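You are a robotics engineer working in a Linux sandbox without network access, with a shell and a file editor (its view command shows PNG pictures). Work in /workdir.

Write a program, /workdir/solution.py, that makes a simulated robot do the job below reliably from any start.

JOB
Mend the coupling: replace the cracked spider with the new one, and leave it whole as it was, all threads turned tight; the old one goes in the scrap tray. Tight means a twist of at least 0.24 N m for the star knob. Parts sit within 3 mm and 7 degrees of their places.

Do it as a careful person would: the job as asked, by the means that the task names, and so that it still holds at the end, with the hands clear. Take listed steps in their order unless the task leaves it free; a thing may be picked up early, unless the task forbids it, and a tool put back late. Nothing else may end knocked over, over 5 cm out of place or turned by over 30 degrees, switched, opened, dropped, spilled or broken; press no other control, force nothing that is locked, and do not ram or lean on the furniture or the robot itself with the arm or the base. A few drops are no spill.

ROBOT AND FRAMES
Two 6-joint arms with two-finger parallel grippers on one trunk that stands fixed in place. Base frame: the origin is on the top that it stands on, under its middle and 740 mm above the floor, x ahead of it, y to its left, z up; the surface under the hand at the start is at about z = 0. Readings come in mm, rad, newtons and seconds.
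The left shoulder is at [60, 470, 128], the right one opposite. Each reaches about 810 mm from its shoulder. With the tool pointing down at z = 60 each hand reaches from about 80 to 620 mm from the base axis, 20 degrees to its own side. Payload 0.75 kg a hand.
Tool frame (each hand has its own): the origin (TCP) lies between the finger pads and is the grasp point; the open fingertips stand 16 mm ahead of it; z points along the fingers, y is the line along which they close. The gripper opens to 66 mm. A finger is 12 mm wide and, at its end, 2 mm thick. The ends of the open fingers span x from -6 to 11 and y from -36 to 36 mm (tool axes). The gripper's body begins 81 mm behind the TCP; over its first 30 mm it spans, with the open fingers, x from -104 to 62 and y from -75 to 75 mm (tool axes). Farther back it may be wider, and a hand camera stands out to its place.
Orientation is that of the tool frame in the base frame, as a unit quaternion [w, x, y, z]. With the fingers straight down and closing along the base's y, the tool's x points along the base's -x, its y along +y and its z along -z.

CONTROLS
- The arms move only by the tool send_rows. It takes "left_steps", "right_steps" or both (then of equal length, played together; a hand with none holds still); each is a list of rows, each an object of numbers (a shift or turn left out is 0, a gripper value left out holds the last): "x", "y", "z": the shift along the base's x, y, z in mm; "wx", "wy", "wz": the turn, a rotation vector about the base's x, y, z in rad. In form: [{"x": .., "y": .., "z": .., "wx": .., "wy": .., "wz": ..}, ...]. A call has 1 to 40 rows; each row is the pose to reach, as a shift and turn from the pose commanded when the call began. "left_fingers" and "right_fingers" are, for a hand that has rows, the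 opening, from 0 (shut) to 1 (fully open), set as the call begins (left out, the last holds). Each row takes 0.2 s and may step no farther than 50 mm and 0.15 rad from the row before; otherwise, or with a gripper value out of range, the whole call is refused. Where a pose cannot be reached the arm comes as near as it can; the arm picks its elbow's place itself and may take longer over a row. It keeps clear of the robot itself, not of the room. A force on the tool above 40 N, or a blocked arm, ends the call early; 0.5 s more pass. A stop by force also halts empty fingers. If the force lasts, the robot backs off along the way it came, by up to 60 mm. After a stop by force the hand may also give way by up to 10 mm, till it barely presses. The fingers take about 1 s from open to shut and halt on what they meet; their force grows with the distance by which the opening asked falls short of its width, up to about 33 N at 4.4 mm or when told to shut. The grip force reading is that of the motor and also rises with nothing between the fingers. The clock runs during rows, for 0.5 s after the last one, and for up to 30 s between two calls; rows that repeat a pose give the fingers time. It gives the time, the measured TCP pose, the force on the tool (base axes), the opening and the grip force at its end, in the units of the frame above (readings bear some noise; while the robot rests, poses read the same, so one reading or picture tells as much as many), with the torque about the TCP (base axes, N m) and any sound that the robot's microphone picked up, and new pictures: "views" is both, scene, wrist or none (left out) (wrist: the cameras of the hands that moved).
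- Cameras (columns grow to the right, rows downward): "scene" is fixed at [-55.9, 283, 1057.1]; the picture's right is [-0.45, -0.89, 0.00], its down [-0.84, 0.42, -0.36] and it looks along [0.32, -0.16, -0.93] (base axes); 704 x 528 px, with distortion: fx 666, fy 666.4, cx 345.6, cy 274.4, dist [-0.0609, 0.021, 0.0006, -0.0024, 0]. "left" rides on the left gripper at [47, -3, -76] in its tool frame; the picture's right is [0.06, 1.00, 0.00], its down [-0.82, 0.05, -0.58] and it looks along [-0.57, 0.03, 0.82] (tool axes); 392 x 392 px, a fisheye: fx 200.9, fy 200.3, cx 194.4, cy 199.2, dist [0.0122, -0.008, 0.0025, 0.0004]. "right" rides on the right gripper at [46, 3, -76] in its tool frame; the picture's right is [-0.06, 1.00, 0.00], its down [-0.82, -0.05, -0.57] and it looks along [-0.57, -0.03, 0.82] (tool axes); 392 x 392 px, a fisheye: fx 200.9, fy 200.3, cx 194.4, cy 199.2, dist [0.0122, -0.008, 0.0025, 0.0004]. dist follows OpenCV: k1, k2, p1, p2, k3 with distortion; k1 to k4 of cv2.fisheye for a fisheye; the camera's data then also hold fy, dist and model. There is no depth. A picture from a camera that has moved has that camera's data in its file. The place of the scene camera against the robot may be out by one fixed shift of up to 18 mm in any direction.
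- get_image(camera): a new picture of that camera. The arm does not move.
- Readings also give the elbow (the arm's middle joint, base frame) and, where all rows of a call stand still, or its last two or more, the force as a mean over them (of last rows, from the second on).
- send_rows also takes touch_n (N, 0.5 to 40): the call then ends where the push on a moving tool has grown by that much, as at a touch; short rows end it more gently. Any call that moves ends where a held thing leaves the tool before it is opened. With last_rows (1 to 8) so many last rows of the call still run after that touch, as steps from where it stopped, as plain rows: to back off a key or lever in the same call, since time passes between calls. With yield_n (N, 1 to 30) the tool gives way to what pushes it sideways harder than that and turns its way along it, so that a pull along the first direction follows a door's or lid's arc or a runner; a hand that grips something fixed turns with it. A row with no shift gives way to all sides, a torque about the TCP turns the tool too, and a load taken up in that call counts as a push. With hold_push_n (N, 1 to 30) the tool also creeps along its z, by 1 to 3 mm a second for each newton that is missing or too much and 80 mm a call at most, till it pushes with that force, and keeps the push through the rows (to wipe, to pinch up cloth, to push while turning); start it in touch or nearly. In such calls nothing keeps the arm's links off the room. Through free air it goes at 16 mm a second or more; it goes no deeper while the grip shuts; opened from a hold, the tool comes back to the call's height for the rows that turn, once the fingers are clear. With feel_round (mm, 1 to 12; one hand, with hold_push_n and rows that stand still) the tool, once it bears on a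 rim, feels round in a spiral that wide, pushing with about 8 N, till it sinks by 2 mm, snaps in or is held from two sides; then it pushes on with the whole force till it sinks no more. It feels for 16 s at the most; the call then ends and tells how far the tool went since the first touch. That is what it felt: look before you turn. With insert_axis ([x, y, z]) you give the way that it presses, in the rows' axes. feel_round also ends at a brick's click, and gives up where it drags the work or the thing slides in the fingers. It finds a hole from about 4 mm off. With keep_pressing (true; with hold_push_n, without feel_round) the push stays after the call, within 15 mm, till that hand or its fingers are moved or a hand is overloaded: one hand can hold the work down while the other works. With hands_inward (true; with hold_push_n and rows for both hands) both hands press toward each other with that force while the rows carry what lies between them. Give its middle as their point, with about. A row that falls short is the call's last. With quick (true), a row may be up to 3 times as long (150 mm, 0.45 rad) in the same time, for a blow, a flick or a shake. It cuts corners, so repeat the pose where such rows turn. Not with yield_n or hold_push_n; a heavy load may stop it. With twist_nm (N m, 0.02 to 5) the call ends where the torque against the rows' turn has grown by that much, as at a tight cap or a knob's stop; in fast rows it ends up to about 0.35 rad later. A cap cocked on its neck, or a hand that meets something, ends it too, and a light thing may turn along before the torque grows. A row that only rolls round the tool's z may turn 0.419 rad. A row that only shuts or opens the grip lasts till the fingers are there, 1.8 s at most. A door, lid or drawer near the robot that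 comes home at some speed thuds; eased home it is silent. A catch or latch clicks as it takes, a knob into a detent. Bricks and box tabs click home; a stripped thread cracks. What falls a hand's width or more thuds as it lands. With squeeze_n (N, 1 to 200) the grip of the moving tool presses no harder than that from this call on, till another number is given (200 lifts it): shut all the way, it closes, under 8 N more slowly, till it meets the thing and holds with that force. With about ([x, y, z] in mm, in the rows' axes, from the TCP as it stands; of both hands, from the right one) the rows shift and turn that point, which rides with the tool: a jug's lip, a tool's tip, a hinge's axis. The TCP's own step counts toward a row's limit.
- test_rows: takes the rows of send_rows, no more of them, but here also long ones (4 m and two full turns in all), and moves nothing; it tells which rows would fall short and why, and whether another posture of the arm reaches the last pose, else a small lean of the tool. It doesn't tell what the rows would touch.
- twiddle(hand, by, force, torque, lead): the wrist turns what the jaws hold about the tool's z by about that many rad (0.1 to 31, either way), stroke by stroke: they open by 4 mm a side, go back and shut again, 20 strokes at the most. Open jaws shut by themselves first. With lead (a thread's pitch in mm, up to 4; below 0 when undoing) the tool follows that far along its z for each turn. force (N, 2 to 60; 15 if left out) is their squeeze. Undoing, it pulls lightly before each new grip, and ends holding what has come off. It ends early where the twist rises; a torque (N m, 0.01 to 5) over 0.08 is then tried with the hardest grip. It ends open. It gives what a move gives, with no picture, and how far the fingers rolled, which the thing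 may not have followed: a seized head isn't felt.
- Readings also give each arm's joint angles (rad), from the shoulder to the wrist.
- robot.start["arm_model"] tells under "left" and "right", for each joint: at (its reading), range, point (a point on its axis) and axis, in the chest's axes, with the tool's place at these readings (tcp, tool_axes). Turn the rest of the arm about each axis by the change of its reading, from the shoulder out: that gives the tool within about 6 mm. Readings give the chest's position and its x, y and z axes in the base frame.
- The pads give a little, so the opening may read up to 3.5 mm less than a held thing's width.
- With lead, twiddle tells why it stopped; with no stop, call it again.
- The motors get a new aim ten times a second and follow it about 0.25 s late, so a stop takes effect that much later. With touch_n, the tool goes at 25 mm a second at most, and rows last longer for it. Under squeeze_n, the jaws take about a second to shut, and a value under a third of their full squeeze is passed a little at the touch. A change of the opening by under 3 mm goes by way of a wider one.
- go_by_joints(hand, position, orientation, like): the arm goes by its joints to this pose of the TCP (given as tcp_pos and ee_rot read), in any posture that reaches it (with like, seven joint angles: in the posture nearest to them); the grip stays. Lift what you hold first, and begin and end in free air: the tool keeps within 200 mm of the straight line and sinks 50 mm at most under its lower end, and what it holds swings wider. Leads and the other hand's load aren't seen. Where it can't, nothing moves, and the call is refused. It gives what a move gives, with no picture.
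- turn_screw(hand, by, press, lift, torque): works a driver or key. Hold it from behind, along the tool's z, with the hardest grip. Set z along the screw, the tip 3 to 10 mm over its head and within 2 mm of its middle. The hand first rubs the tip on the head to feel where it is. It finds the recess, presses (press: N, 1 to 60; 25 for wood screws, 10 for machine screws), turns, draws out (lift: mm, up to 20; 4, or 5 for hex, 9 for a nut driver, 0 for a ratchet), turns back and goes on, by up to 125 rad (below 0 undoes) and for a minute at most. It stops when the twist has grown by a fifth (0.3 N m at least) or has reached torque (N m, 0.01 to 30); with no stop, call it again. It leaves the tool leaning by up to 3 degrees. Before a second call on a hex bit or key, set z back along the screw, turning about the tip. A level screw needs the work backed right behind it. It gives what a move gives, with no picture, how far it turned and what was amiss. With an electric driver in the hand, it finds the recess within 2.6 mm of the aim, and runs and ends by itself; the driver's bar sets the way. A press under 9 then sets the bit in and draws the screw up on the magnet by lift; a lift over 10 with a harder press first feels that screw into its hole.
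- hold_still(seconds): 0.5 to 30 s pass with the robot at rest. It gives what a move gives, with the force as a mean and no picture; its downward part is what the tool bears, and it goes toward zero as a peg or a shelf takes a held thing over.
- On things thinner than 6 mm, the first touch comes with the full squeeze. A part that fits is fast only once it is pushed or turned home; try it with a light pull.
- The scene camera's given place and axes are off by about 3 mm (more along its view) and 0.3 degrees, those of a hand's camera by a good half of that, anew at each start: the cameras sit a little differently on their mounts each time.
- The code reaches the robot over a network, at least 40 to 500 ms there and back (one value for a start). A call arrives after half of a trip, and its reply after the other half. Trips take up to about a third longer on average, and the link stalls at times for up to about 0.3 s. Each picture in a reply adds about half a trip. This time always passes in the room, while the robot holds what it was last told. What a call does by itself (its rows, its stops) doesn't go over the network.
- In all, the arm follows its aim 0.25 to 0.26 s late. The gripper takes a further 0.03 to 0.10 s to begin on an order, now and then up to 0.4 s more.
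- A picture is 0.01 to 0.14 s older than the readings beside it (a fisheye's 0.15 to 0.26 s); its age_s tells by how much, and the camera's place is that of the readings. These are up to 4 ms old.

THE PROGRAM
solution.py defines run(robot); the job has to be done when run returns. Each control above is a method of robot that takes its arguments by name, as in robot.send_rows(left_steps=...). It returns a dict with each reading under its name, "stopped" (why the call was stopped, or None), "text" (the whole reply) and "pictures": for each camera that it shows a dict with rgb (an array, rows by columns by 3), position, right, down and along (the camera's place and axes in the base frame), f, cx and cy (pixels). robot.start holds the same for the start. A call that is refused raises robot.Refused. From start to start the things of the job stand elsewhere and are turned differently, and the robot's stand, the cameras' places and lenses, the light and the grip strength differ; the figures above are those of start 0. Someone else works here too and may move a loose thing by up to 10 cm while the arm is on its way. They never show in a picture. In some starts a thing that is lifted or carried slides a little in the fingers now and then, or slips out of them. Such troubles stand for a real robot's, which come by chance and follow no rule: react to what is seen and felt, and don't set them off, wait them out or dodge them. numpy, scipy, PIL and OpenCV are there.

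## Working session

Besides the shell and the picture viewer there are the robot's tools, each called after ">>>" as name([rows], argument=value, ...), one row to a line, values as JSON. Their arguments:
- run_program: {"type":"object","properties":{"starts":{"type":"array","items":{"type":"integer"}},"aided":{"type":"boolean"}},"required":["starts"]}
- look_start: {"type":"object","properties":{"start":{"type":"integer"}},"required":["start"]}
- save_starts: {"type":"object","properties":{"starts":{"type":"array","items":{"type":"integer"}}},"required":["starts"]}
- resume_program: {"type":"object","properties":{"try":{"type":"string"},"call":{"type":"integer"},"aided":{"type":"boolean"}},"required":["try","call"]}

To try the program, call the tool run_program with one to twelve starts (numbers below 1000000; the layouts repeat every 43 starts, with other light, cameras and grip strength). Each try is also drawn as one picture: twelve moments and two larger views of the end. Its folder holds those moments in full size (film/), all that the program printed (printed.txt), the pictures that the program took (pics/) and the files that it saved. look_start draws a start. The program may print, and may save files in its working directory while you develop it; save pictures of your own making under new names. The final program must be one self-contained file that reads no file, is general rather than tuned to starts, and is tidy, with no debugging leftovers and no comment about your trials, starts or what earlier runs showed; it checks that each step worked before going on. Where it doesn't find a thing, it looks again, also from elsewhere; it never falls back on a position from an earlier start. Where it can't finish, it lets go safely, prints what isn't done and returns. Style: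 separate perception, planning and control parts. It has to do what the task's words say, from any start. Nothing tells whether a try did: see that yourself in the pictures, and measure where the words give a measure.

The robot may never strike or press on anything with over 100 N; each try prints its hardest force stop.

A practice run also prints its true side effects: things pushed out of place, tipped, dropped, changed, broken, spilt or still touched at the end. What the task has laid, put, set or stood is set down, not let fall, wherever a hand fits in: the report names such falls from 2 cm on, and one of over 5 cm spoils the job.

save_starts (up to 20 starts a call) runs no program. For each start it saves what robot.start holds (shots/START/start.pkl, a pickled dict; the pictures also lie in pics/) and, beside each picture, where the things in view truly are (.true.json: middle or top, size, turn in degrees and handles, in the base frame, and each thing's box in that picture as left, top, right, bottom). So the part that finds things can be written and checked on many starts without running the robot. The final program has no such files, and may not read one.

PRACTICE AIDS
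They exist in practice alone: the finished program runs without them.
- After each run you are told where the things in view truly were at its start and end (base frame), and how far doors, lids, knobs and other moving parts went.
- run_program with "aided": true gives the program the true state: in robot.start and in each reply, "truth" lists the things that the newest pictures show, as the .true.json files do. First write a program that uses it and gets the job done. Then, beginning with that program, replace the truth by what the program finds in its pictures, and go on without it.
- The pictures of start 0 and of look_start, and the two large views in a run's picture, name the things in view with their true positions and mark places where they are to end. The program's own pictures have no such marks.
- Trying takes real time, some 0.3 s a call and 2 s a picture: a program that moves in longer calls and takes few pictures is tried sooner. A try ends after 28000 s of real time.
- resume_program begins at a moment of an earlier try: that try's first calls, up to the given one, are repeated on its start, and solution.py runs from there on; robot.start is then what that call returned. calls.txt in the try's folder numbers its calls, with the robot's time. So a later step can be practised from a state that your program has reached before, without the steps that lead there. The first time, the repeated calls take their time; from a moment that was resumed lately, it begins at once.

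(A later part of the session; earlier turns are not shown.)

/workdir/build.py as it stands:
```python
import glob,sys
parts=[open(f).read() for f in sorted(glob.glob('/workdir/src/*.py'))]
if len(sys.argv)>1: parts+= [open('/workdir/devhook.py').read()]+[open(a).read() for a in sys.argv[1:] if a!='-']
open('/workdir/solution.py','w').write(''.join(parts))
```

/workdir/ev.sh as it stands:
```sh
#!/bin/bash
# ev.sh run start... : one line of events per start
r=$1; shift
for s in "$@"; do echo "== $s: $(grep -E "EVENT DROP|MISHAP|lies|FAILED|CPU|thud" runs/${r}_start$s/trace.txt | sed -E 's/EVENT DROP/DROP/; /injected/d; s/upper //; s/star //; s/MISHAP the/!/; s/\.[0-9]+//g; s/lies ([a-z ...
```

View /tmp/s1.png

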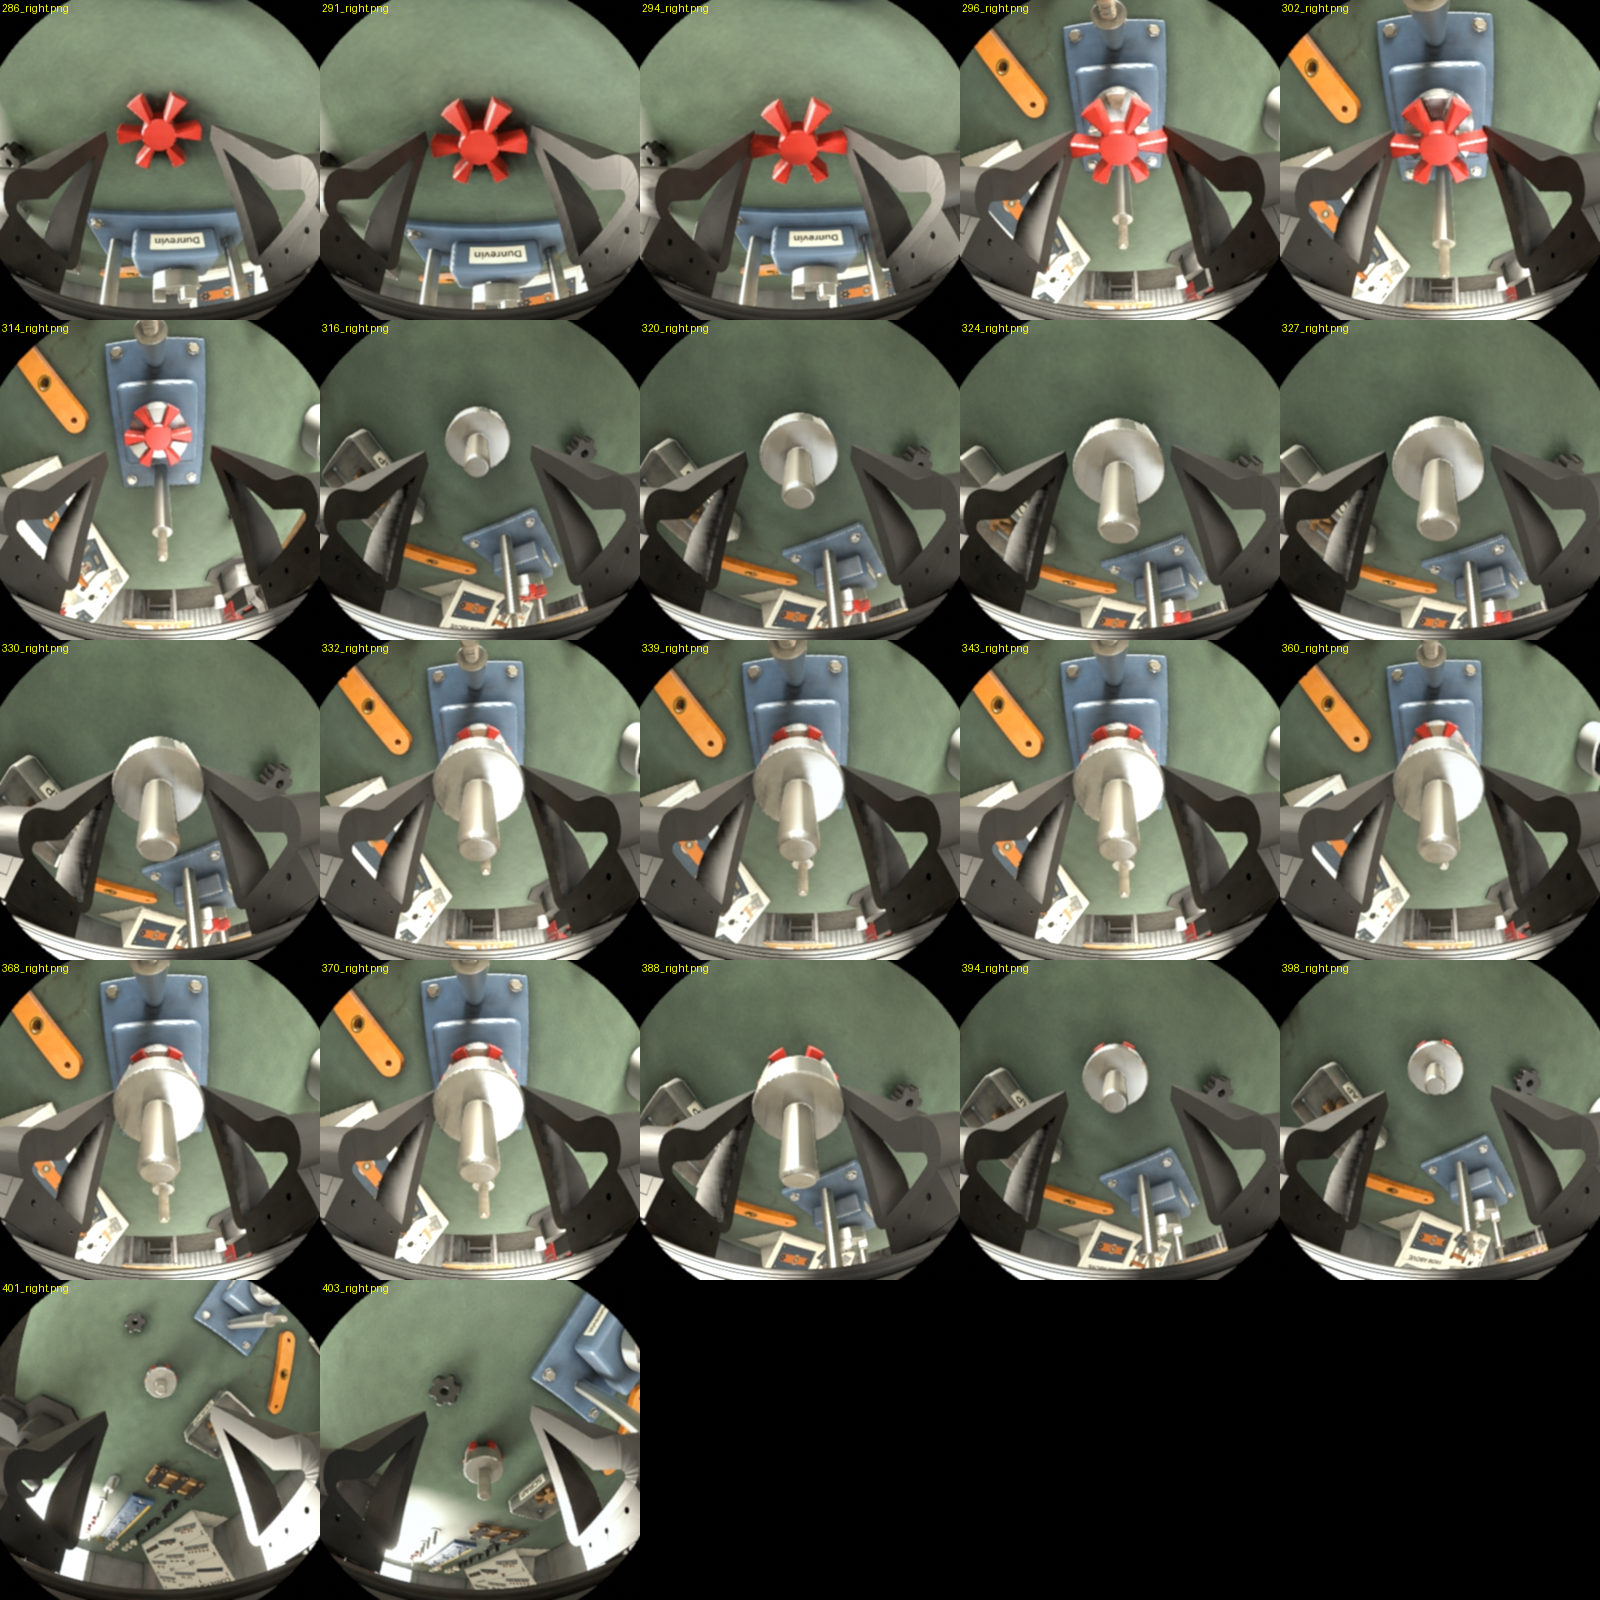

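```bash
cd /workdir && python3 build.py - && head -c 300 solution.py && cat src/b_parts.py src/f_bench.py
```

```text
"""Mends the jaw coupling: takes off the star knobs, the bridge and the upper hub, puts the cracked spider in the
scrap tray, fits the new one, puts everything back and turns the knobs tight.

Perception fits models of the parts to the pictures. The fixture's pose defines the frame of all work, and 

# ======================================================================================
# The parts. Each has its origin on its axis, at its foot; the fixture's x runs along the bridge.
# ======================================================================================

MAT, BLUE, ORANGE, STEEL, FACE, BLACK, HOLE, RED, BROWN, BRASS, MIRROR = range(11)
COLOURS = [(105, 128, 98), (85, 110, 140), (235, 140, 50), (150, 148, 140), (205, 203, 195), (50, 48, 48), (12, 11, 11),
           (215, 50, 45), (170, 120, 65), (130, 105, 35), (80, 92, 75)]


def star_outline(lobe_at=13.4, lobe_radius=4.65, core=13.9):
    angles = np.arange(72) * 5 * DEG
    off = wrap(angles, 60 * DEG)
    chord = lobe_radius ** 2 - (lobe_at * np.sin(off)) ** 2
    radii = np.maximum(core, np.where(chord > 0, lobe_at * np.cos(off) + np.sqrt(np.abs(chord)), 0))
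    return heading(angles).T * radii[:, None]


def spider_outline():
    leg = np.array([(10.2, -5.9), (11.5, -2.1), (27.5, -5.2), (28, 0), (27.5, 5.2), (11.5, 2.1)])
    return np.vstack([turned_2d(leg, (30 + 60 * k) * DEG) for k in range(6)])


def face(material, outline, z, holes=(), trust=1.0):
    return Prism(material, outline, z - 0.02, z + 0.02, holes, trust)


POST_X, STUD_TOP, PITCH = 75.0, 151.0, 1.25
POSTS = [np.array([x, 0.0]) for x in (-POST_X, POST_X)]
FIXTURE = ([Prism(BLUE, rounded_box(210.3, 119.6, 1.5, 2), 0.8, 7), Prism(BLUE, rounded_box(88, 74, 6), 7, 55, trust=0),
            Prism(STEEL, circle(25.8, count=36), 55, 75), Prism(STEEL, circle(25), 75, 89, trust=0)]
           + [Prism(FACE, circle(6.4, (x, y), 12), 7, 12.5) for x in (-90.8, 90.8) for y in (-45.4, 45.4)]
           + [solid for at in POSTS for solid in (
               Prism(STEEL, circle(9.1, at), 7, 124.9, trust=0), face(FACE, circle(9.1, at), 125),
               Prism(STEEL, circle(3.95, at, 16), 125, STUD_TOP - 0.1, trust=0.5),
               face(FACE, circle(3.45, at, 16), STUD_TOP))])


@dataclass(eq=False)
class Kind:
    """A sort of loose part, as it rests on the mat, and how the hand holds it."""
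    solids: list
    colour: int
    symmetry: float            # the least turn that leaves it the same
    seat_height: float = 0.0   # of its foot in the fixture
    entry: float = 0.0         # how far above its seat it first meets the fixture
    play: float = 0.0          # the turn that its seat leaves it
    thread: float = 0.0        # how far above its seat its thread takes
    grip_height: float = 0.0   # of the TCP over its foot
    grip_width: float = 0.0
    grip_yaws: np.ndarray = ()
    offsets: tuple = (0,)      # from its middle, along its length, at which it may be gripped
    rest: np.ndarray = field(default_factory=pose)   # its pose over the point of the mat under its middle

    @property
    def radius(self):
        return max(norm(solid.outline).max() for solid in self.solids)

    @property
    def depth(self):
        """The height of its first solid, which is the one that is gripped."""
        return apply(self.rest, self.solids[0].corners())[:, 2].max()

    @property
    def fallen(self):
        return tilt_of(self.rest) > 0

    def tipped(self, tilt, solids, width, spin=(0, 0, 0), reach=10.0):
        """The same part, given a spin and then fallen over toward x.
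        The fingers close along y, and `reach` past its middle."""
        T = pose(rotation=turn([0, tilt, 0]) @ turn(spin)) @ pose(-solids[0].centre)
        middle = -min(apply(T, solid.corners())[:, 2].min() for solid in solids)
        lying = {} if tilt > 179 * DEG else dict(symmetry=2 * np.pi, grip_yaws=np.array([0, np.pi]))
        return replace(self, solids=solids, rest=shifted(T, UP * middle),
                       grip_height=max(middle + 16 - reach, 18.5), grip_width=width, **lying)


def part_points(kind):
    """Points, in the part's frame, round the foot and the top of each of its solids."""
    return np.vstack([solid.contour(UP * z, 8.0)[0] for solid in kind.solids for z in (-1e4, 1e4)])


KNOB = Kind([Prism(BLACK, star_outline(), 9.1, 21), Prism(BLACK, circle(8.8), 0, 9.1),
             face(HOLE, circle(4.7, count=16), 21.05), face(HOLE, circle(4.7, count=16), -0.05)],
            BLACK, symmetry=60 * DEG, seat_height=137, entry=14, thread=7.5,
            grip_height=24, grip_width=30.7, grip_yaws=np.arange(6) * 60 * DEG)
BRIDGE = Kind([Prism(ORANGE, rounded_box(186.1, 36.2, 18.09, 9), 0, 12,
                     holes=[circle(8.5)] + [circle(4.8, at, 16) for at in POSTS]),
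               face(BRASS, circle(12.6), 12.05, [circle(8.5)], trust=0)],
              ORANGE, symmetry=180 * DEG, seat_height=125, entry=26, play=0.6 * DEG,
              grip_height=19, grip_width=35.5, grip_yaws=np.arange(2) * 180 * DEG, offsets=(0, -32, 32, -58, 58))
HUB = Kind([Prism(MIRROR, circle(26, count=36), 0, 32.6, trust=0), face(STEEL, circle(26, count=36), 32.75),
            Prism(STEEL, circle(7.3), 32.75, 70), face(STEEL, circle(6.7), 74)],
           STEEL, symmetry=120 * DEG, seat_height=77, entry=14, play=2 * DEG,
           grip_height=37, grip_width=50.9, grip_yaws=np.arange(12) * 30 * DEG)
OLD_SPIDER, NEW_SPIDER = (Kind([Prism(colour, spider_outline(), 1, 15)],
                               colour, symmetry=60 * DEG, seat_height=75, entry=14, play=2 * DEG,
                               grip_height=20, grip_width=54.5, grip_yaws=np.arange(6) * 60 * DEG)
                          for colour in (BROWN, RED))
TRAY_FLOOR = Prism(STEEL, rounded_box(124, 94, 7), 0, 4)
TRAY = Kind([Prism(STEEL, rounded_box(130, 100, 10), 0, 30, [TRAY_FLOOR.outline]), TRAY_FLOOR],
            STEEL, symmetry=180 * DEG)

JAW_HALF_ANGLE = 20   # degrees; the hub's jaws are at 60, 180 and 300
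HUB_SIDE = [Prism(STEEL, circle(26, count=36), 14, 32.75), Prism(STEEL, circle(7.3), 32.75, 74),
            Prism(STEEL, circle(25), 0, 14, trust=0)]

# The ways in which parts can lie on the mat, best first. The bridge's faces are alike, so it need only topple flat.
FALLEN = {KNOB: [KNOB.tipped(tilt * DEG, KNOB.solids, 35.0, UP * 30 * DEG) for tilt in (50, 90, 180)],
          HUB: [HUB.tipped(tilt * DEG, HUB_SIDE, HUB.grip_width) for tilt in (90, 114.5)],
          BRIDGE: [BRIDGE.tipped(0, BRIDGE.solids, 11.5, (63 * DEG, 0, 0))]}
# The ways in which they can lean on other things.
SLOPES = np.arange(0, 70, 10) * DEG
PROPPED = {HUB: [HUB, *(HUB.tipped(tilt * DEG, HUB_SIDE, HUB.grip_width) for tilt in range(15, 170, 15))],
           BRIDGE: [BRIDGE, *(BRIDGE.tipped(tilt, BRIDGE.solids, BRIDGE.grip_width) for tilt in SLOPES[1:]),
                    *(BRIDGE.tipped(tilt, BRIDGE.solids, 11.5, (90 * DEG, 0, 0), 3.0) for tilt in SLOPES)]}


# ======================================================================================
# Perception, part 4: what is known of the bench, and where the hands truly are.
# ======================================================================================

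SEATED, LOOSE, HELD, LOST = "seated", "loose", "held", "lost"
LEVEL, CEILING = 10.0, 300.0


class Part(Body):
    def __init__(self, name, kind, at=(0, 0)):
        super().__init__(kind.solids)
        self.name, self.kind, self.at, self.state = name, kind, at, LOST
        self.standing, self.kinds, self.reached_at = kind, [kind, *FALLEN.get(kind, ())], []

    @property
    def position(self):
        return self.pose[:3, 3]

    @property
    def middle(self):
        return apply(self.pose, self.solids[0].centre)

    def lay(self, kind, T):
        self.kind, self.solids, self.pose, self.state = kind, kind.solids, T, LOOSE

    def seen_at(self, T):
        """Take up a measured pose, as the one of its like turns that is nearest to the last."""
        extra = yaw_of(inverse(self.pose) @ T)
        self.pose = T @ spun(wrap(extra, self.kind.symmetry) - extra)


class Calibration:
    """Learns, from sights of the fixture, how far one arm's tool truly is from where it is read."""

    SPREAD = np.r_[[1.3 * DEG] * 6, [0.5 * DEG] * 12, 6, 6, 2, 1, 1, 1]
    LOCAL = np.array([0.6, 0.6, 0.8, 0.12 * DEG, 0.12 * DEG, 0.12 * DEG])
    NOISE = np.array([0.1, 0.1, 0.2, 0.05 * DEG, 0.05 * DEG, 0.05 * DEG])
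    NEAR = np.array([0.2, 0.25, 0.3, 0.3, 0.4, 0.7, 12.0])   # in each joint's angle, and in sights gone by

    def __init__(self, kinematics):
        self.kinematics, self.sights = kinematics, 0
        self.places, self.features = np.zeros((0, 7)), np.zeros((0, len(self.SPREAD)))
        self.errors, self.noises, self.gain = np.zeros(0), [], np.zeros((0, 0))

    def _features(self, joints):
        T, J = self.kinematics.forward(joints)
        shifts = np.vstack([np.c_[np.eye(3), T[:3, :3]], np.zeros((3, 6))])
        return np.c_[J, J * np.sin(joints), J * np.cos(joints), shifts] * self.SPREAD

    def _link(self, places, features):
        apart = (places[:, None] - self.places) / self.NEAR
        nearness = np.exp(-0.5 * np.sum(apart[..., :6] ** 2, -1) - np.abs(apart[..., 6]))
        return features @ self.features.T + np.kron(nearness, np.diag(self.LOCAL ** 2))

    def add(self, joints, error, information):
        self.sights += 1
        noise = 4 * np.linalg.inv(information + np.diag(1 / np.square([30, 30, 30, 0.3, 0.3, 0.3])))
        self.noises = self.noises[-49:] + [noise + np.diag(self.NOISE ** 2)]
        self.places = np.vstack([self.places[-49:], np.r_[joints, self.sights]])
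        self.features = np.vstack([self.features[-49 * 6:], self._features(joints)])
        self.errors = np.r_[self.errors[-49 * 6:], error]
        self.gain = np.linalg.inv(self._link(self.places, self.features) + linalg.block_diag(*self.noises))

    def predict(self, joints):
        """The tool's expected error, as a nudge, and the covariance of that."""
        features = self._features(joints)
        link = self._link(np.r_[joints, self.sights][None], features)
        weights = link @ self.gain
        return weights @ self.errors, features @ features.T + np.diag(self.LOCAL ** 2) - weights @ link.T

    def frame_effect(self, pivot):
        """What the errors gain where the fixture is thought to be shifted along x or y, or turned about the pivot."""
        tools = [self.kinematics.forward(place[:6])[0][:3, 3] for place in self.places]
        effects = [np.c_[np.eye(6)[:, :2], np.r_[np.cross(UP, tool - pivot), UP]] for tool in tools]
        return np.vstack([np.zeros((0, 3)), *effects])


def best_frame(fixture_pose, calibrations):
    """The fixture's pose that leaves the arms the likeliest errors. The calibrations are changed to suit."""
    effects = [calibration.frame_effect(fixture_pose[:3, 3]) for calibration in calibrations]
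    information = np.diag([1e-3, 1e-3, 100]) + sum(H.T @ own.gain @ H for H, own in zip(effects, calibrations))
    pull = sum(H.T @ own.gain @ own.errors for H, own in zip(effects, calibrations))
    x, y, yaw = change = -np.linalg.solve(information, pull)
    for H, own in zip(effects, calibrations):
        own.errors = own.errors + H @ change
    return nudged(fixture_pose, np.array([x, y, 0, 0, 0, yaw]))


class Ground:
    """For each cell of the bench, a height above which pictures have shown it to be empty."""

    def __init__(self):
        self.grid = bench_grid(CELL)
        self.height = np.full(self.grid.shape[:2], CEILING)
        self.plain = np.zeros(self.height.shape, bool)   # where nothing stood but the things of the job

    def carve(self, view):
        mat = cv2.erode(colour_mask(view, MAT).astype(np.uint8), np.ones((3, 3), np.uint8)).astype(bool) & view.open
        for z in (0.0, 20.0, 40.0, 70.0, 110.0, 160.0):
            cells = np.nonzero(self.height > z)
            points = np.c_[self.grid[cells], np.full(len(cells[0]), z)]
            empty = view.picks(mat, view.project(points)) & (unit(points - view.eye)[:, 2] < -0.45)
            self.height[cells] = np.where(empty, z, self.height[cells])
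        self.plain |= self.height == 0

    def shrouded(self, eye, rays):
        """Whether each ray passes where something may stand that does not belong to the job."""
        levels = np.arange(0, 160, 10.0)
        cells = cell_of(eye + rays[:, None] * ((levels - eye[2]) / np.minimum(rays[:, 2:], -0.05))[..., None])
        return (~self.plain[cells] & (self.height[cells] > levels)).any(-1)

    def block(self, points, height=50.0):
        for point in points:
            near = norm(self.grid - point[:2]) < 15
            self.height[near] = np.maximum(self.height[near], height)


def assembly():
    """The solids of the whole coupling as it stands mended."""
    places = [(BRIDGE, (0, 0)), (HUB, (0, 0))] + [(KNOB, at) for at in POSTS]
    return FIXTURE + [solid.moved(upright([*at, kind.seat_height])) for kind, at in places for solid in kind.solids]


def sight_fixture(views):
    """The fixture's pose, from all the views that show its bridge, or None."""
    found = []
    for view in views:
        for _, place in likely_places(view, BRIDGE, BRIDGE.seat_height, count=2):
            fit = fit_body([view], Body(assembly(), levelled(place, 0)), [25, 25, 12, 0.04, 0.04, 0.15],
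                           reaches=(10, 8, 6, 4, 3, 2, 2), search=12)
            TRACE('fixture', fit.count, fit.support, fit.pose[:3, 3], yaw_of(fit.pose) / DEG)
            if fit.count > 100 and fit.support > 0.5:
                found.append(fit.pose)
    if not found:
        return None
    yaw = np.angle(sum(np.exp(2j * yaw_of(T)) for T in found)) / 2
    return upright([*np.median([T[:2, 3] for T in found], 0), 0], yaw % np.pi - np.pi)


class Bench:
    """The fixture, the parts and the free ground. The fixture's pose, once sighted, defines the frame."""

    def __init__(self):
        self.fixture, self.ground, self.whole = Body(FIXTURE), Ground(), True
        self.knobs = [Part(f"{side} star knob", KNOB, at) for side, at in zip(("left", "right"), POSTS)]
        self.bridge, self.hub = Part("bridge", BRIDGE), Part("upper hub", HUB)
        self.old_spider, self.new_spider = Part("cracked spider", OLD_SPIDER), Part("new spider", NEW_SPIDER)
        self.tray = Part("scrap tray", TRAY)
        self.parts = [*self.knobs, self.bridge, self.hub, self.old_spider, self.new_spider, self.tray]

    def set_frame(self, fixture_pose):
        self.fixture.pose = fixture_pose
        for part in (*self.knobs, self.bridge, self.hub, self.old_spider):
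            part.pose, part.state = self.seat(part), SEATED

    def seat(self, part):
        return self.fixture.pose @ pose([*part.at, part.kind.seat_height])

    def bodies(self, but=()):
        known = [self.fixture] + [part for part in self.parts if part.state != LOST]
        return [body for body in known if body not in but]

    def neighbours(self, part, places, gap):
        """The loose parts yet to be fitted that are within `gap` of the part at one of these places, nearest first."""
        things = [thing for thing in self.parts
                  if thing.state == LOOSE and thing not in (part, self.old_spider, self.tray)]
        outlines = [apply(thing.pose, part_points(thing.kind))[:, :2] for thing in things]
        gaps = [norm(np.array(places)[:, None, :2] - outline).min() - part.kind.radius for outline in outlines]
        return [things[k] for k in np.argsort(gaps) if gaps[k] < gap]

    def register(self, view, pivot, covariance):
        """Fit the fixture in a view whose pose is uncertain. Returns the move that puts the view right, and
        the fit, or None where too little of the fixture shows."""
        solids = assembly() if self.whole else FIXTURE
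        others = [part for part in self.parts if part.state != LOST and not (self.whole and part.state == SEATED)]
        unsure = np.sqrt(np.trace(covariance[:3, :3]) + 200 ** 2 * np.trace(covariance[3:, 3:]))
        reaches, search = ((8, 6, 4, 3, 2, 2), min(3 * unsure, 24)) if unsure > 3.5 else ((4, 3, 2, 2), 0)
        fit = fit_body([view], Body(solids, self.fixture.pose), 4 * covariance, others, reaches, search, pivot)
        TRACE('register', fit.count, fit.support, unsure, difference(self.fixture.pose @ inverse(fit.pose) @ pose(pivot), pose(pivot)) / [1, 1, 1, DEG, DEG, DEG])
        if fit.count < 60 or fit.support < 0.45:
            return None
        return self.fixture.pose @ inverse(fit.pose), fit

    def match(self, view, part, guess, spread, search=0, support=0.5):
        if part.kind is HUB:   # it looks the same however it is turned
            guess, spread = guess @ spun(yaw_of(part.pose) - yaw_of(guess)), [*spread[:5], 1e-4]
        reaches = (6, 4, 3, 2, 2) if search else (4, 3, 2, 2)
        fit = fit_body([view], Body(part.solids, guess), spread, self.bodies([part]), reaches, search)
        TRACE('match', part.name, fit.count, fit.support, fit.pose[:3, 3], yaw_of(fit.pose) / DEG, tilt_of(fit.pose) / DEG)
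        return fit if fit.count >= 20 and fit.support >= support else None

    def candidates(self, view, part):
        """Fits of a loose part, each with its merit, wherever the view shows its colour and shape."""
        taken = [other for other in self.parts
                 if other is not part and other.state in (SEATED, LOOSE) and other.kind is part.kind]
        for score, place in likely_places(view, part.kind):
            if score > 0.45 and all(norm(place[:2, 3] - other.position[:2]) > 25 for other in taken):
                fit = self.match(view, part, place, [8, 8, 3, DEG, DEG, 15 * DEG], search=6)
                if fit:
                    yield score * fit.support * fit.count ** 0.3, fit

    def track(self, view, part):
        """Measure a part near where it was last seen or, if it is loose and fits poorly there, anywhere in the view.
        Returns the fit, or None."""
        support = 0.27 if part.kind.fallen else 0.38
        fit = self.match(view, part, part.pose, [6, 6, 2, DEG, DEG, 10 * DEG], search=8, support=support)
        if part.state == LOOSE and not part.kind.fallen and (fit is None or fit.support < 0.72):
            better = [(merit, rival) for merit, rival in self.candidates(view, part)
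                      if fit is None or rival.support > fit.support + 0.1 and rival.count > fit.count]
            fit = max(better, key=itemgetter(0), default=(0, fit))[1]
        if fit:
            part.seen_at(fit.pose)
        return fit

    def measure_grip(self, view, part, tool, grip, fresh):
        """A held part's pose in the tool frame: as it was, unless the view shows that it has slid or swung."""
        axes = linalg.block_diag(tool[:3, :3], tool[:3, :3])

        def fitted(spread, swing=(0, 0, 0), **options):
            body = Body(part.solids, tool @ pose(rotation=turn(swing)) @ grip)
            covariance = axes @ np.diag(np.square(spread)) @ axes.T
            return fit_body([view], body, covariance, self.bodies([part]), pivot=tool[:3, 3], **options)

        firm = fitted([0.15, 0.15, 0.15, 0.004, 0.004, 0.004], reaches=(3, 2, 2))
        slid = partial(fitted, [2.5, 0.4, 2.5, 0.02, 0.08, 0.03], search=9)
        fit = slid()
        if fit.count <= firm.count * (1.0 if fresh else 1.15):
            fit = firm
        if fit.support < 0.4:
            swung = [slid((0, *swing)) for swing in itertools.product((-0.25, 0, 0.25), (-0.15, 0, 0.15))]
            fit = max([fit, *(rival for rival in swung if rival.support > 0.55)], key=attrgetter("count"))
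        part.pose = fit.pose
        TRACE('grip', part.name, firm.count, fit.count, fit.support, (inverse(tool) @ fit.pose)[:3, 3], (inverse(tool) @ fit.pose)[:2, 2] / DEG, tool_yaw(inverse(fit.pose) @ tool) / DEG)
        return inverse(tool) @ fit.pose

    def search(self, views, part):
        """Look for a part that stands anywhere on the bench."""
        found = [candidate for view in views for candidate in self.candidates(view, part)]
        if found:
            part.lay(part.kind, max(found, key=itemgetter(0))[1].pose)
        return bool(found)

    def search_seat(self, view, part):
        """Look for a part in, or just over, its seat."""
        for rise in np.array([0, 0.5, 1]) * part.kind.entry:
            guess = shifted(self.seat(part), UP * rise)
            fit = self.match(view, part, guess, [2, 2, 5, 0.1, 0.1, 0.2], search=6, support=0.6)
            if fit:
                part.pose, part.state = fit.pose, SEATED
                return True
        return False

    def without_known(self, view, but=(), lowest=0.0):
        """The view, less all the known solids that stand higher than `lowest`."""
        rest = copy.copy(view)
        rest.open = view.open.copy()
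        for body in self.bodies(but):
            for solid in (solid for solid in body.solids if solid.z1 > lowest):
                rest.hide(apply(body.pose, solid.corners()))
        return rest

    def blobs(self, view, part):
        """Places at which something of the part's colour and size seems to have come to lie, the likeliest first."""
        places = likely_places(self.without_known(view, [part], 8.0), part.standing, count=6)
        return [place for score, place in places if score > 0.4 and self.ground.plain[cell_of(place[:3, 3])]]

    def votes(self, views, part, points, slack):
        """For each point, the views that show the part's colour within `slack` of it, where the mat or the fixture's
        plate should show, less three times those that show another colour."""
        votes = np.zeros(len(points))
        for view in views:
            pixels, reach = view.project(points), points - view.eye
            distance, behind = cast(view.eye, unit(reach), self.bodies([part]))
            to_colour = ndimage.distance_transform_edt(~colour_mask(view, part.kind.colour))
            off = view.picks(to_colour, pixels) * norm(reach) / view.focal[0]
            telling = np.isin(behind, (MAT, BLUE)) & ~self.ground.shrouded(view.eye, unit(reach))
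            votes += (view.sees(pixels) & (distance > norm(reach))) * np.where(off < slack, telling, -3)
        return votes

    def lump(self, views, part, around):
        """The points of the largest piece of space near `around` in which two views or more show the part's colour."""
        if part.standing not in PROPPED:
            return np.zeros((0, 3))
        across = np.arange(-120, 121, 5.0)
        axes = around[0] + across, around[1] + across, np.arange(3, 170, 5.0)
        points = np.stack(np.meshgrid(*axes, indexing="ij"), -1)
        votes = self.votes(views, part, points.reshape(-1, 3), 1.5).reshape(points.shape[:3])
        labels = ndimage.label((votes > 1) & self.ground.plain[cell_of(points)])[0]
        sizes = np.bincount(labels[labels > 0], minlength=2)
        return points[(labels == sizes.argmax()) & (sizes.max() > 120)]

    def strays(self, views, part, last):
        """Where the part's middle may be: in blobs that a second view bears out, or in a lump near its last place."""
        middles = np.array([place[:3, 3] + part.standing.solids[0].centre
                            for view in views[-4:] for place in self.blobs(view, part)])
        found = list(middles[self.votes(views[-4:], part, middles, 7.0) > 1]) if len(middles) else []
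        lump = self.lump(views, part, last) if 3 <= len(views) <= 5 else ()
        return found + ([lump.mean(0)] if len(lump) else [])

    def fits_at_rest(self, views, part):
        """Fits of the part in each way in which it can lie on the mat, near the place where it is thought to be."""
        near = [[place[:3, 3] for place in self.blobs(view, part)
                 if norm(place[:2, 3] - part.middle[:2]) < 30 + part.kind.radius] for view in views]
        if not any(near):
            return
        at = np.median([places[0] for places in near if places], 0)
        step = (10 if part.standing is BRIDGE else 30) * DEG
        for kind in part.kinds:
            for yaw in yaw_of(part.pose) + np.arange(0, kind.symmetry - 0.01, step):
                body, spread = Body(kind.solids, upright(at, yaw) @ kind.rest), [9, 9, 3, DEG, DEG, 15 * DEG]
                yield kind, fit_body(views, body, spread, self.bodies([part]), search=12, pivot=at)

    def fits_propped(self, views, part):
        """Fits of the part, at any height and slant, from the poses that fill its lump best."""
        lump, starts = self.lump(views, part, part.middle), []
        if len(lump) == 0:
            return
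        nearest, middle = spatial.cKDTree(lump), lump.mean(0)
        for kind in PROPPED[part.standing]:
            centred = shifted(kind.rest, -apply(kind.rest, kind.solids[0].centre))
            poses = np.array([upright(middle, yaw) @ centred for yaw in np.arange(0, kind.symmetry - 0.01, 12 * DEG)])
            misses = nearest.query(spread_out(poses, part_points(kind)))[0]
            starts += [(miss, kind, T) for miss, T in zip(np.square(misses).mean(1), poses)]
        for _, kind, T in sorted(starts, key=itemgetter(0))[:24]:
            # The hub looks the same however it is turned about its axis.
            spread = [8 * DEG, 8 * DEG, 1e-4] if part.standing is HUB else [20 * DEG, 6 * DEG, 6 * DEG]
            covariance = linalg.block_diag(64 * np.eye(3), T[:3, :3] @ np.diag(np.square(spread)) @ T[:3, :3].T)
            body = Body(kind.solids, T)
            yield kind, fit_body(views, body, covariance, self.bodies([part]), (8, 6, 4, 3, 2, 2), 10, middle)

    def identify(self, views, part):
        """Tell how the part lies, from close views of its place. Returns whether they show it there."""
        def rated(fits, liking):
            """The best few, each fitted to one view at a time, since the views' poses differ a little."""
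            for kind, fit in sorted(fits, key=lambda trial: -trial[1].merit)[:6]:
                body, others = Body(kind.solids, fit.pose), self.bodies([part])
                singles = [fit_body([view], body, [2, 2, 1.5, DEG, DEG, DEG], others, (4, 3, 2, 2)) for view in views]
                if sum(single.count for single in singles) >= 45:
                    merit = sum(single.merit for single in singles) * liking * (0.9 if kind.fallen else 1)
                    yield merit, fit.pose, singles

        trials = [*rated(self.fits_at_rest(views, part), 1.0), *rated(self.fits_propped(views, part), 0.8)]
        merit, T, singles = max(trials, key=itemgetter(0), default=(0, None, None))
        TRACE('identify', part.name, len(views), round(merit), [f.count for f in singles or ()])
        if merit <= 0:
            return False
        kind = min([*part.kinds, *PROPPED.get(part.standing, ())],
                   key=lambda kind: tilt_of(T @ inverse(kind.rest)) - 10 * DEG * (kind in part.kinds))
        if kind is HUB:
            T = upright(T[:3, 3], jaws_turn(views, [single.pose[:3, 3] for single in singles]))
        part.lay(kind, T)
        TRACE('lies', part.name, part.middle, tilt_of(part.pose) / DEG, yaw_of(part.pose @ inverse(kind.rest)) / DEG, 'rest', tilt_of(kind.rest) / DEG)
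        return True

    def unexpected(self, view, kind, T):
        """Points under a part of this kind at the pose T where the view shows the edges of something on the mat."""
        under = self.ground.grid[ndimage.binary_dilation(shadow(Body(kind.solids, T).corners()), iterations=2)]
        points = np.c_[under, np.zeros(len(under))]
        light = tones(cv2.GaussianBlur(view.rgb, (0, 0), 1.0))[..., 2]
        edges = ndimage.maximum_filter(light, 7) - ndimage.minimum_filter(light, 7) > 0.2
        bare = ndimage.binary_erosion(self.without_known(view).open, iterations=4)
        odd = view.picks(bare & edges & ~colour_mask(view, MAT), view.project(points))
        return points[odd] if odd.sum() > 5 else points[:0]
```

>>> run_program(starts=[148], aided=true)

```text
start 148: the program ran to its end; ended at 1483 s after 714 calls; force stops 0; side effects: none; picture: runs/026_start148/film.png
truly, at the start (base frame, mm): new spider middle [141.0, -18.0, 8.0], turned -177.0 degrees; upper hub middle [295.0, 0.0, 114.0], turned -90.0 degrees; bearing bridge middle [295.0, 0.0, 131.0], turned -90.0 degrees; star knob middle [295.0, 75.0, 148.0], turned -90.0 degrees; star knob middle [295.0, -75.0, 148.0], turned -90.0 degrees; cracked spider middle [295.0, 0.0, 83.0], turned -90.0 degrees; scrap tray top [395.0, -250.0, 4.0], turned -94.0 degrees; scrap tray middle [395.0, -250.0, 15.0], turned -94.0 degrees; leaflet middle [532.0, 262.0, 133.0], turned -83.0 degrees
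truly, at the end (base frame, mm): new spider middle [295.0, 0.0, 83.0], turned -91.0 degrees; upper hub middle [295.0, 0.0, 114.0], turned 149.0 degrees; bearing bridge middle [295.0, 1.0, 131.0], turned -90.0 degrees; star knob middle [295.0, 75.0, 147.0], turned 61.0 degrees; star knob middle [295.0, -75.0, 147.0], turned -57.0 degrees; cracked spider middle [394.0, -250.0, 12.0], turned 176.0 degrees; scrap tray top [395.0, -250.0, 4.0], turned -94.0 degrees; inner plate middle [355.0, -450.0, 16.0], turned -89.0 degrees; pin link middle [260.0, -555.0, 23.0], turned -93.0 degrees; inner plate middle [415.0, -450.0, 16.0], turned -92.0 degrees; plate rest middle [415.0, -450.0, 7.0], turned -90.0 degrees; inner plate middle [475.0, -450.0, 16.0], turned -89.0 degrees; scrap tray middle [395.0, -250.0, 15.0], turned -94.0 degrees; pin link middle [260.0, -685.0, 23.0], turned -86.0 degrees; bush link middle [465.0, -570.0, 14.0], turned -88.0 degrees; leaflet middle [532.0, 262.0, 133.0], turned -83.0 degrees
The coupling is mended.
```

```bash
cd /workdir && ./ev.sh 026 148; grep -n "STEP\|MISHAP" runs/026_start148/trace.txt
```

```text
== 148: 383:! hub did not go home;396:hub@ 0;714:CPU 29;
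9:[0] STEP find the parts 0.0 0.0
54:[23] STEP take off the left star knob 24.7 43.2
147:[91] STEP take off the right star knob 205.6 43.2
253:[169] STEP take off the bridge 210.2 385.0
294:[193] STEP take off the upper hub 210.2 431.5
335:[218] STEP put the cracked spider in the scrap tray 210.2 480.1
393:[250] STEP fit the new spider 210.2 537.0
455:[285] STEP fit the upper hub 210.2 601.2
655:[383] MISHAP the upper hub did not go home
764:[444] STEP fit the bridge 210.2 937.9
845:[488] STEP screw the left star knob tight 210.2 1018.9
996:[602] STEP screw the right star knob tight 1253.4 1025.1
1143:[713] STEP move the hands clear 1259.7 1475.7
```

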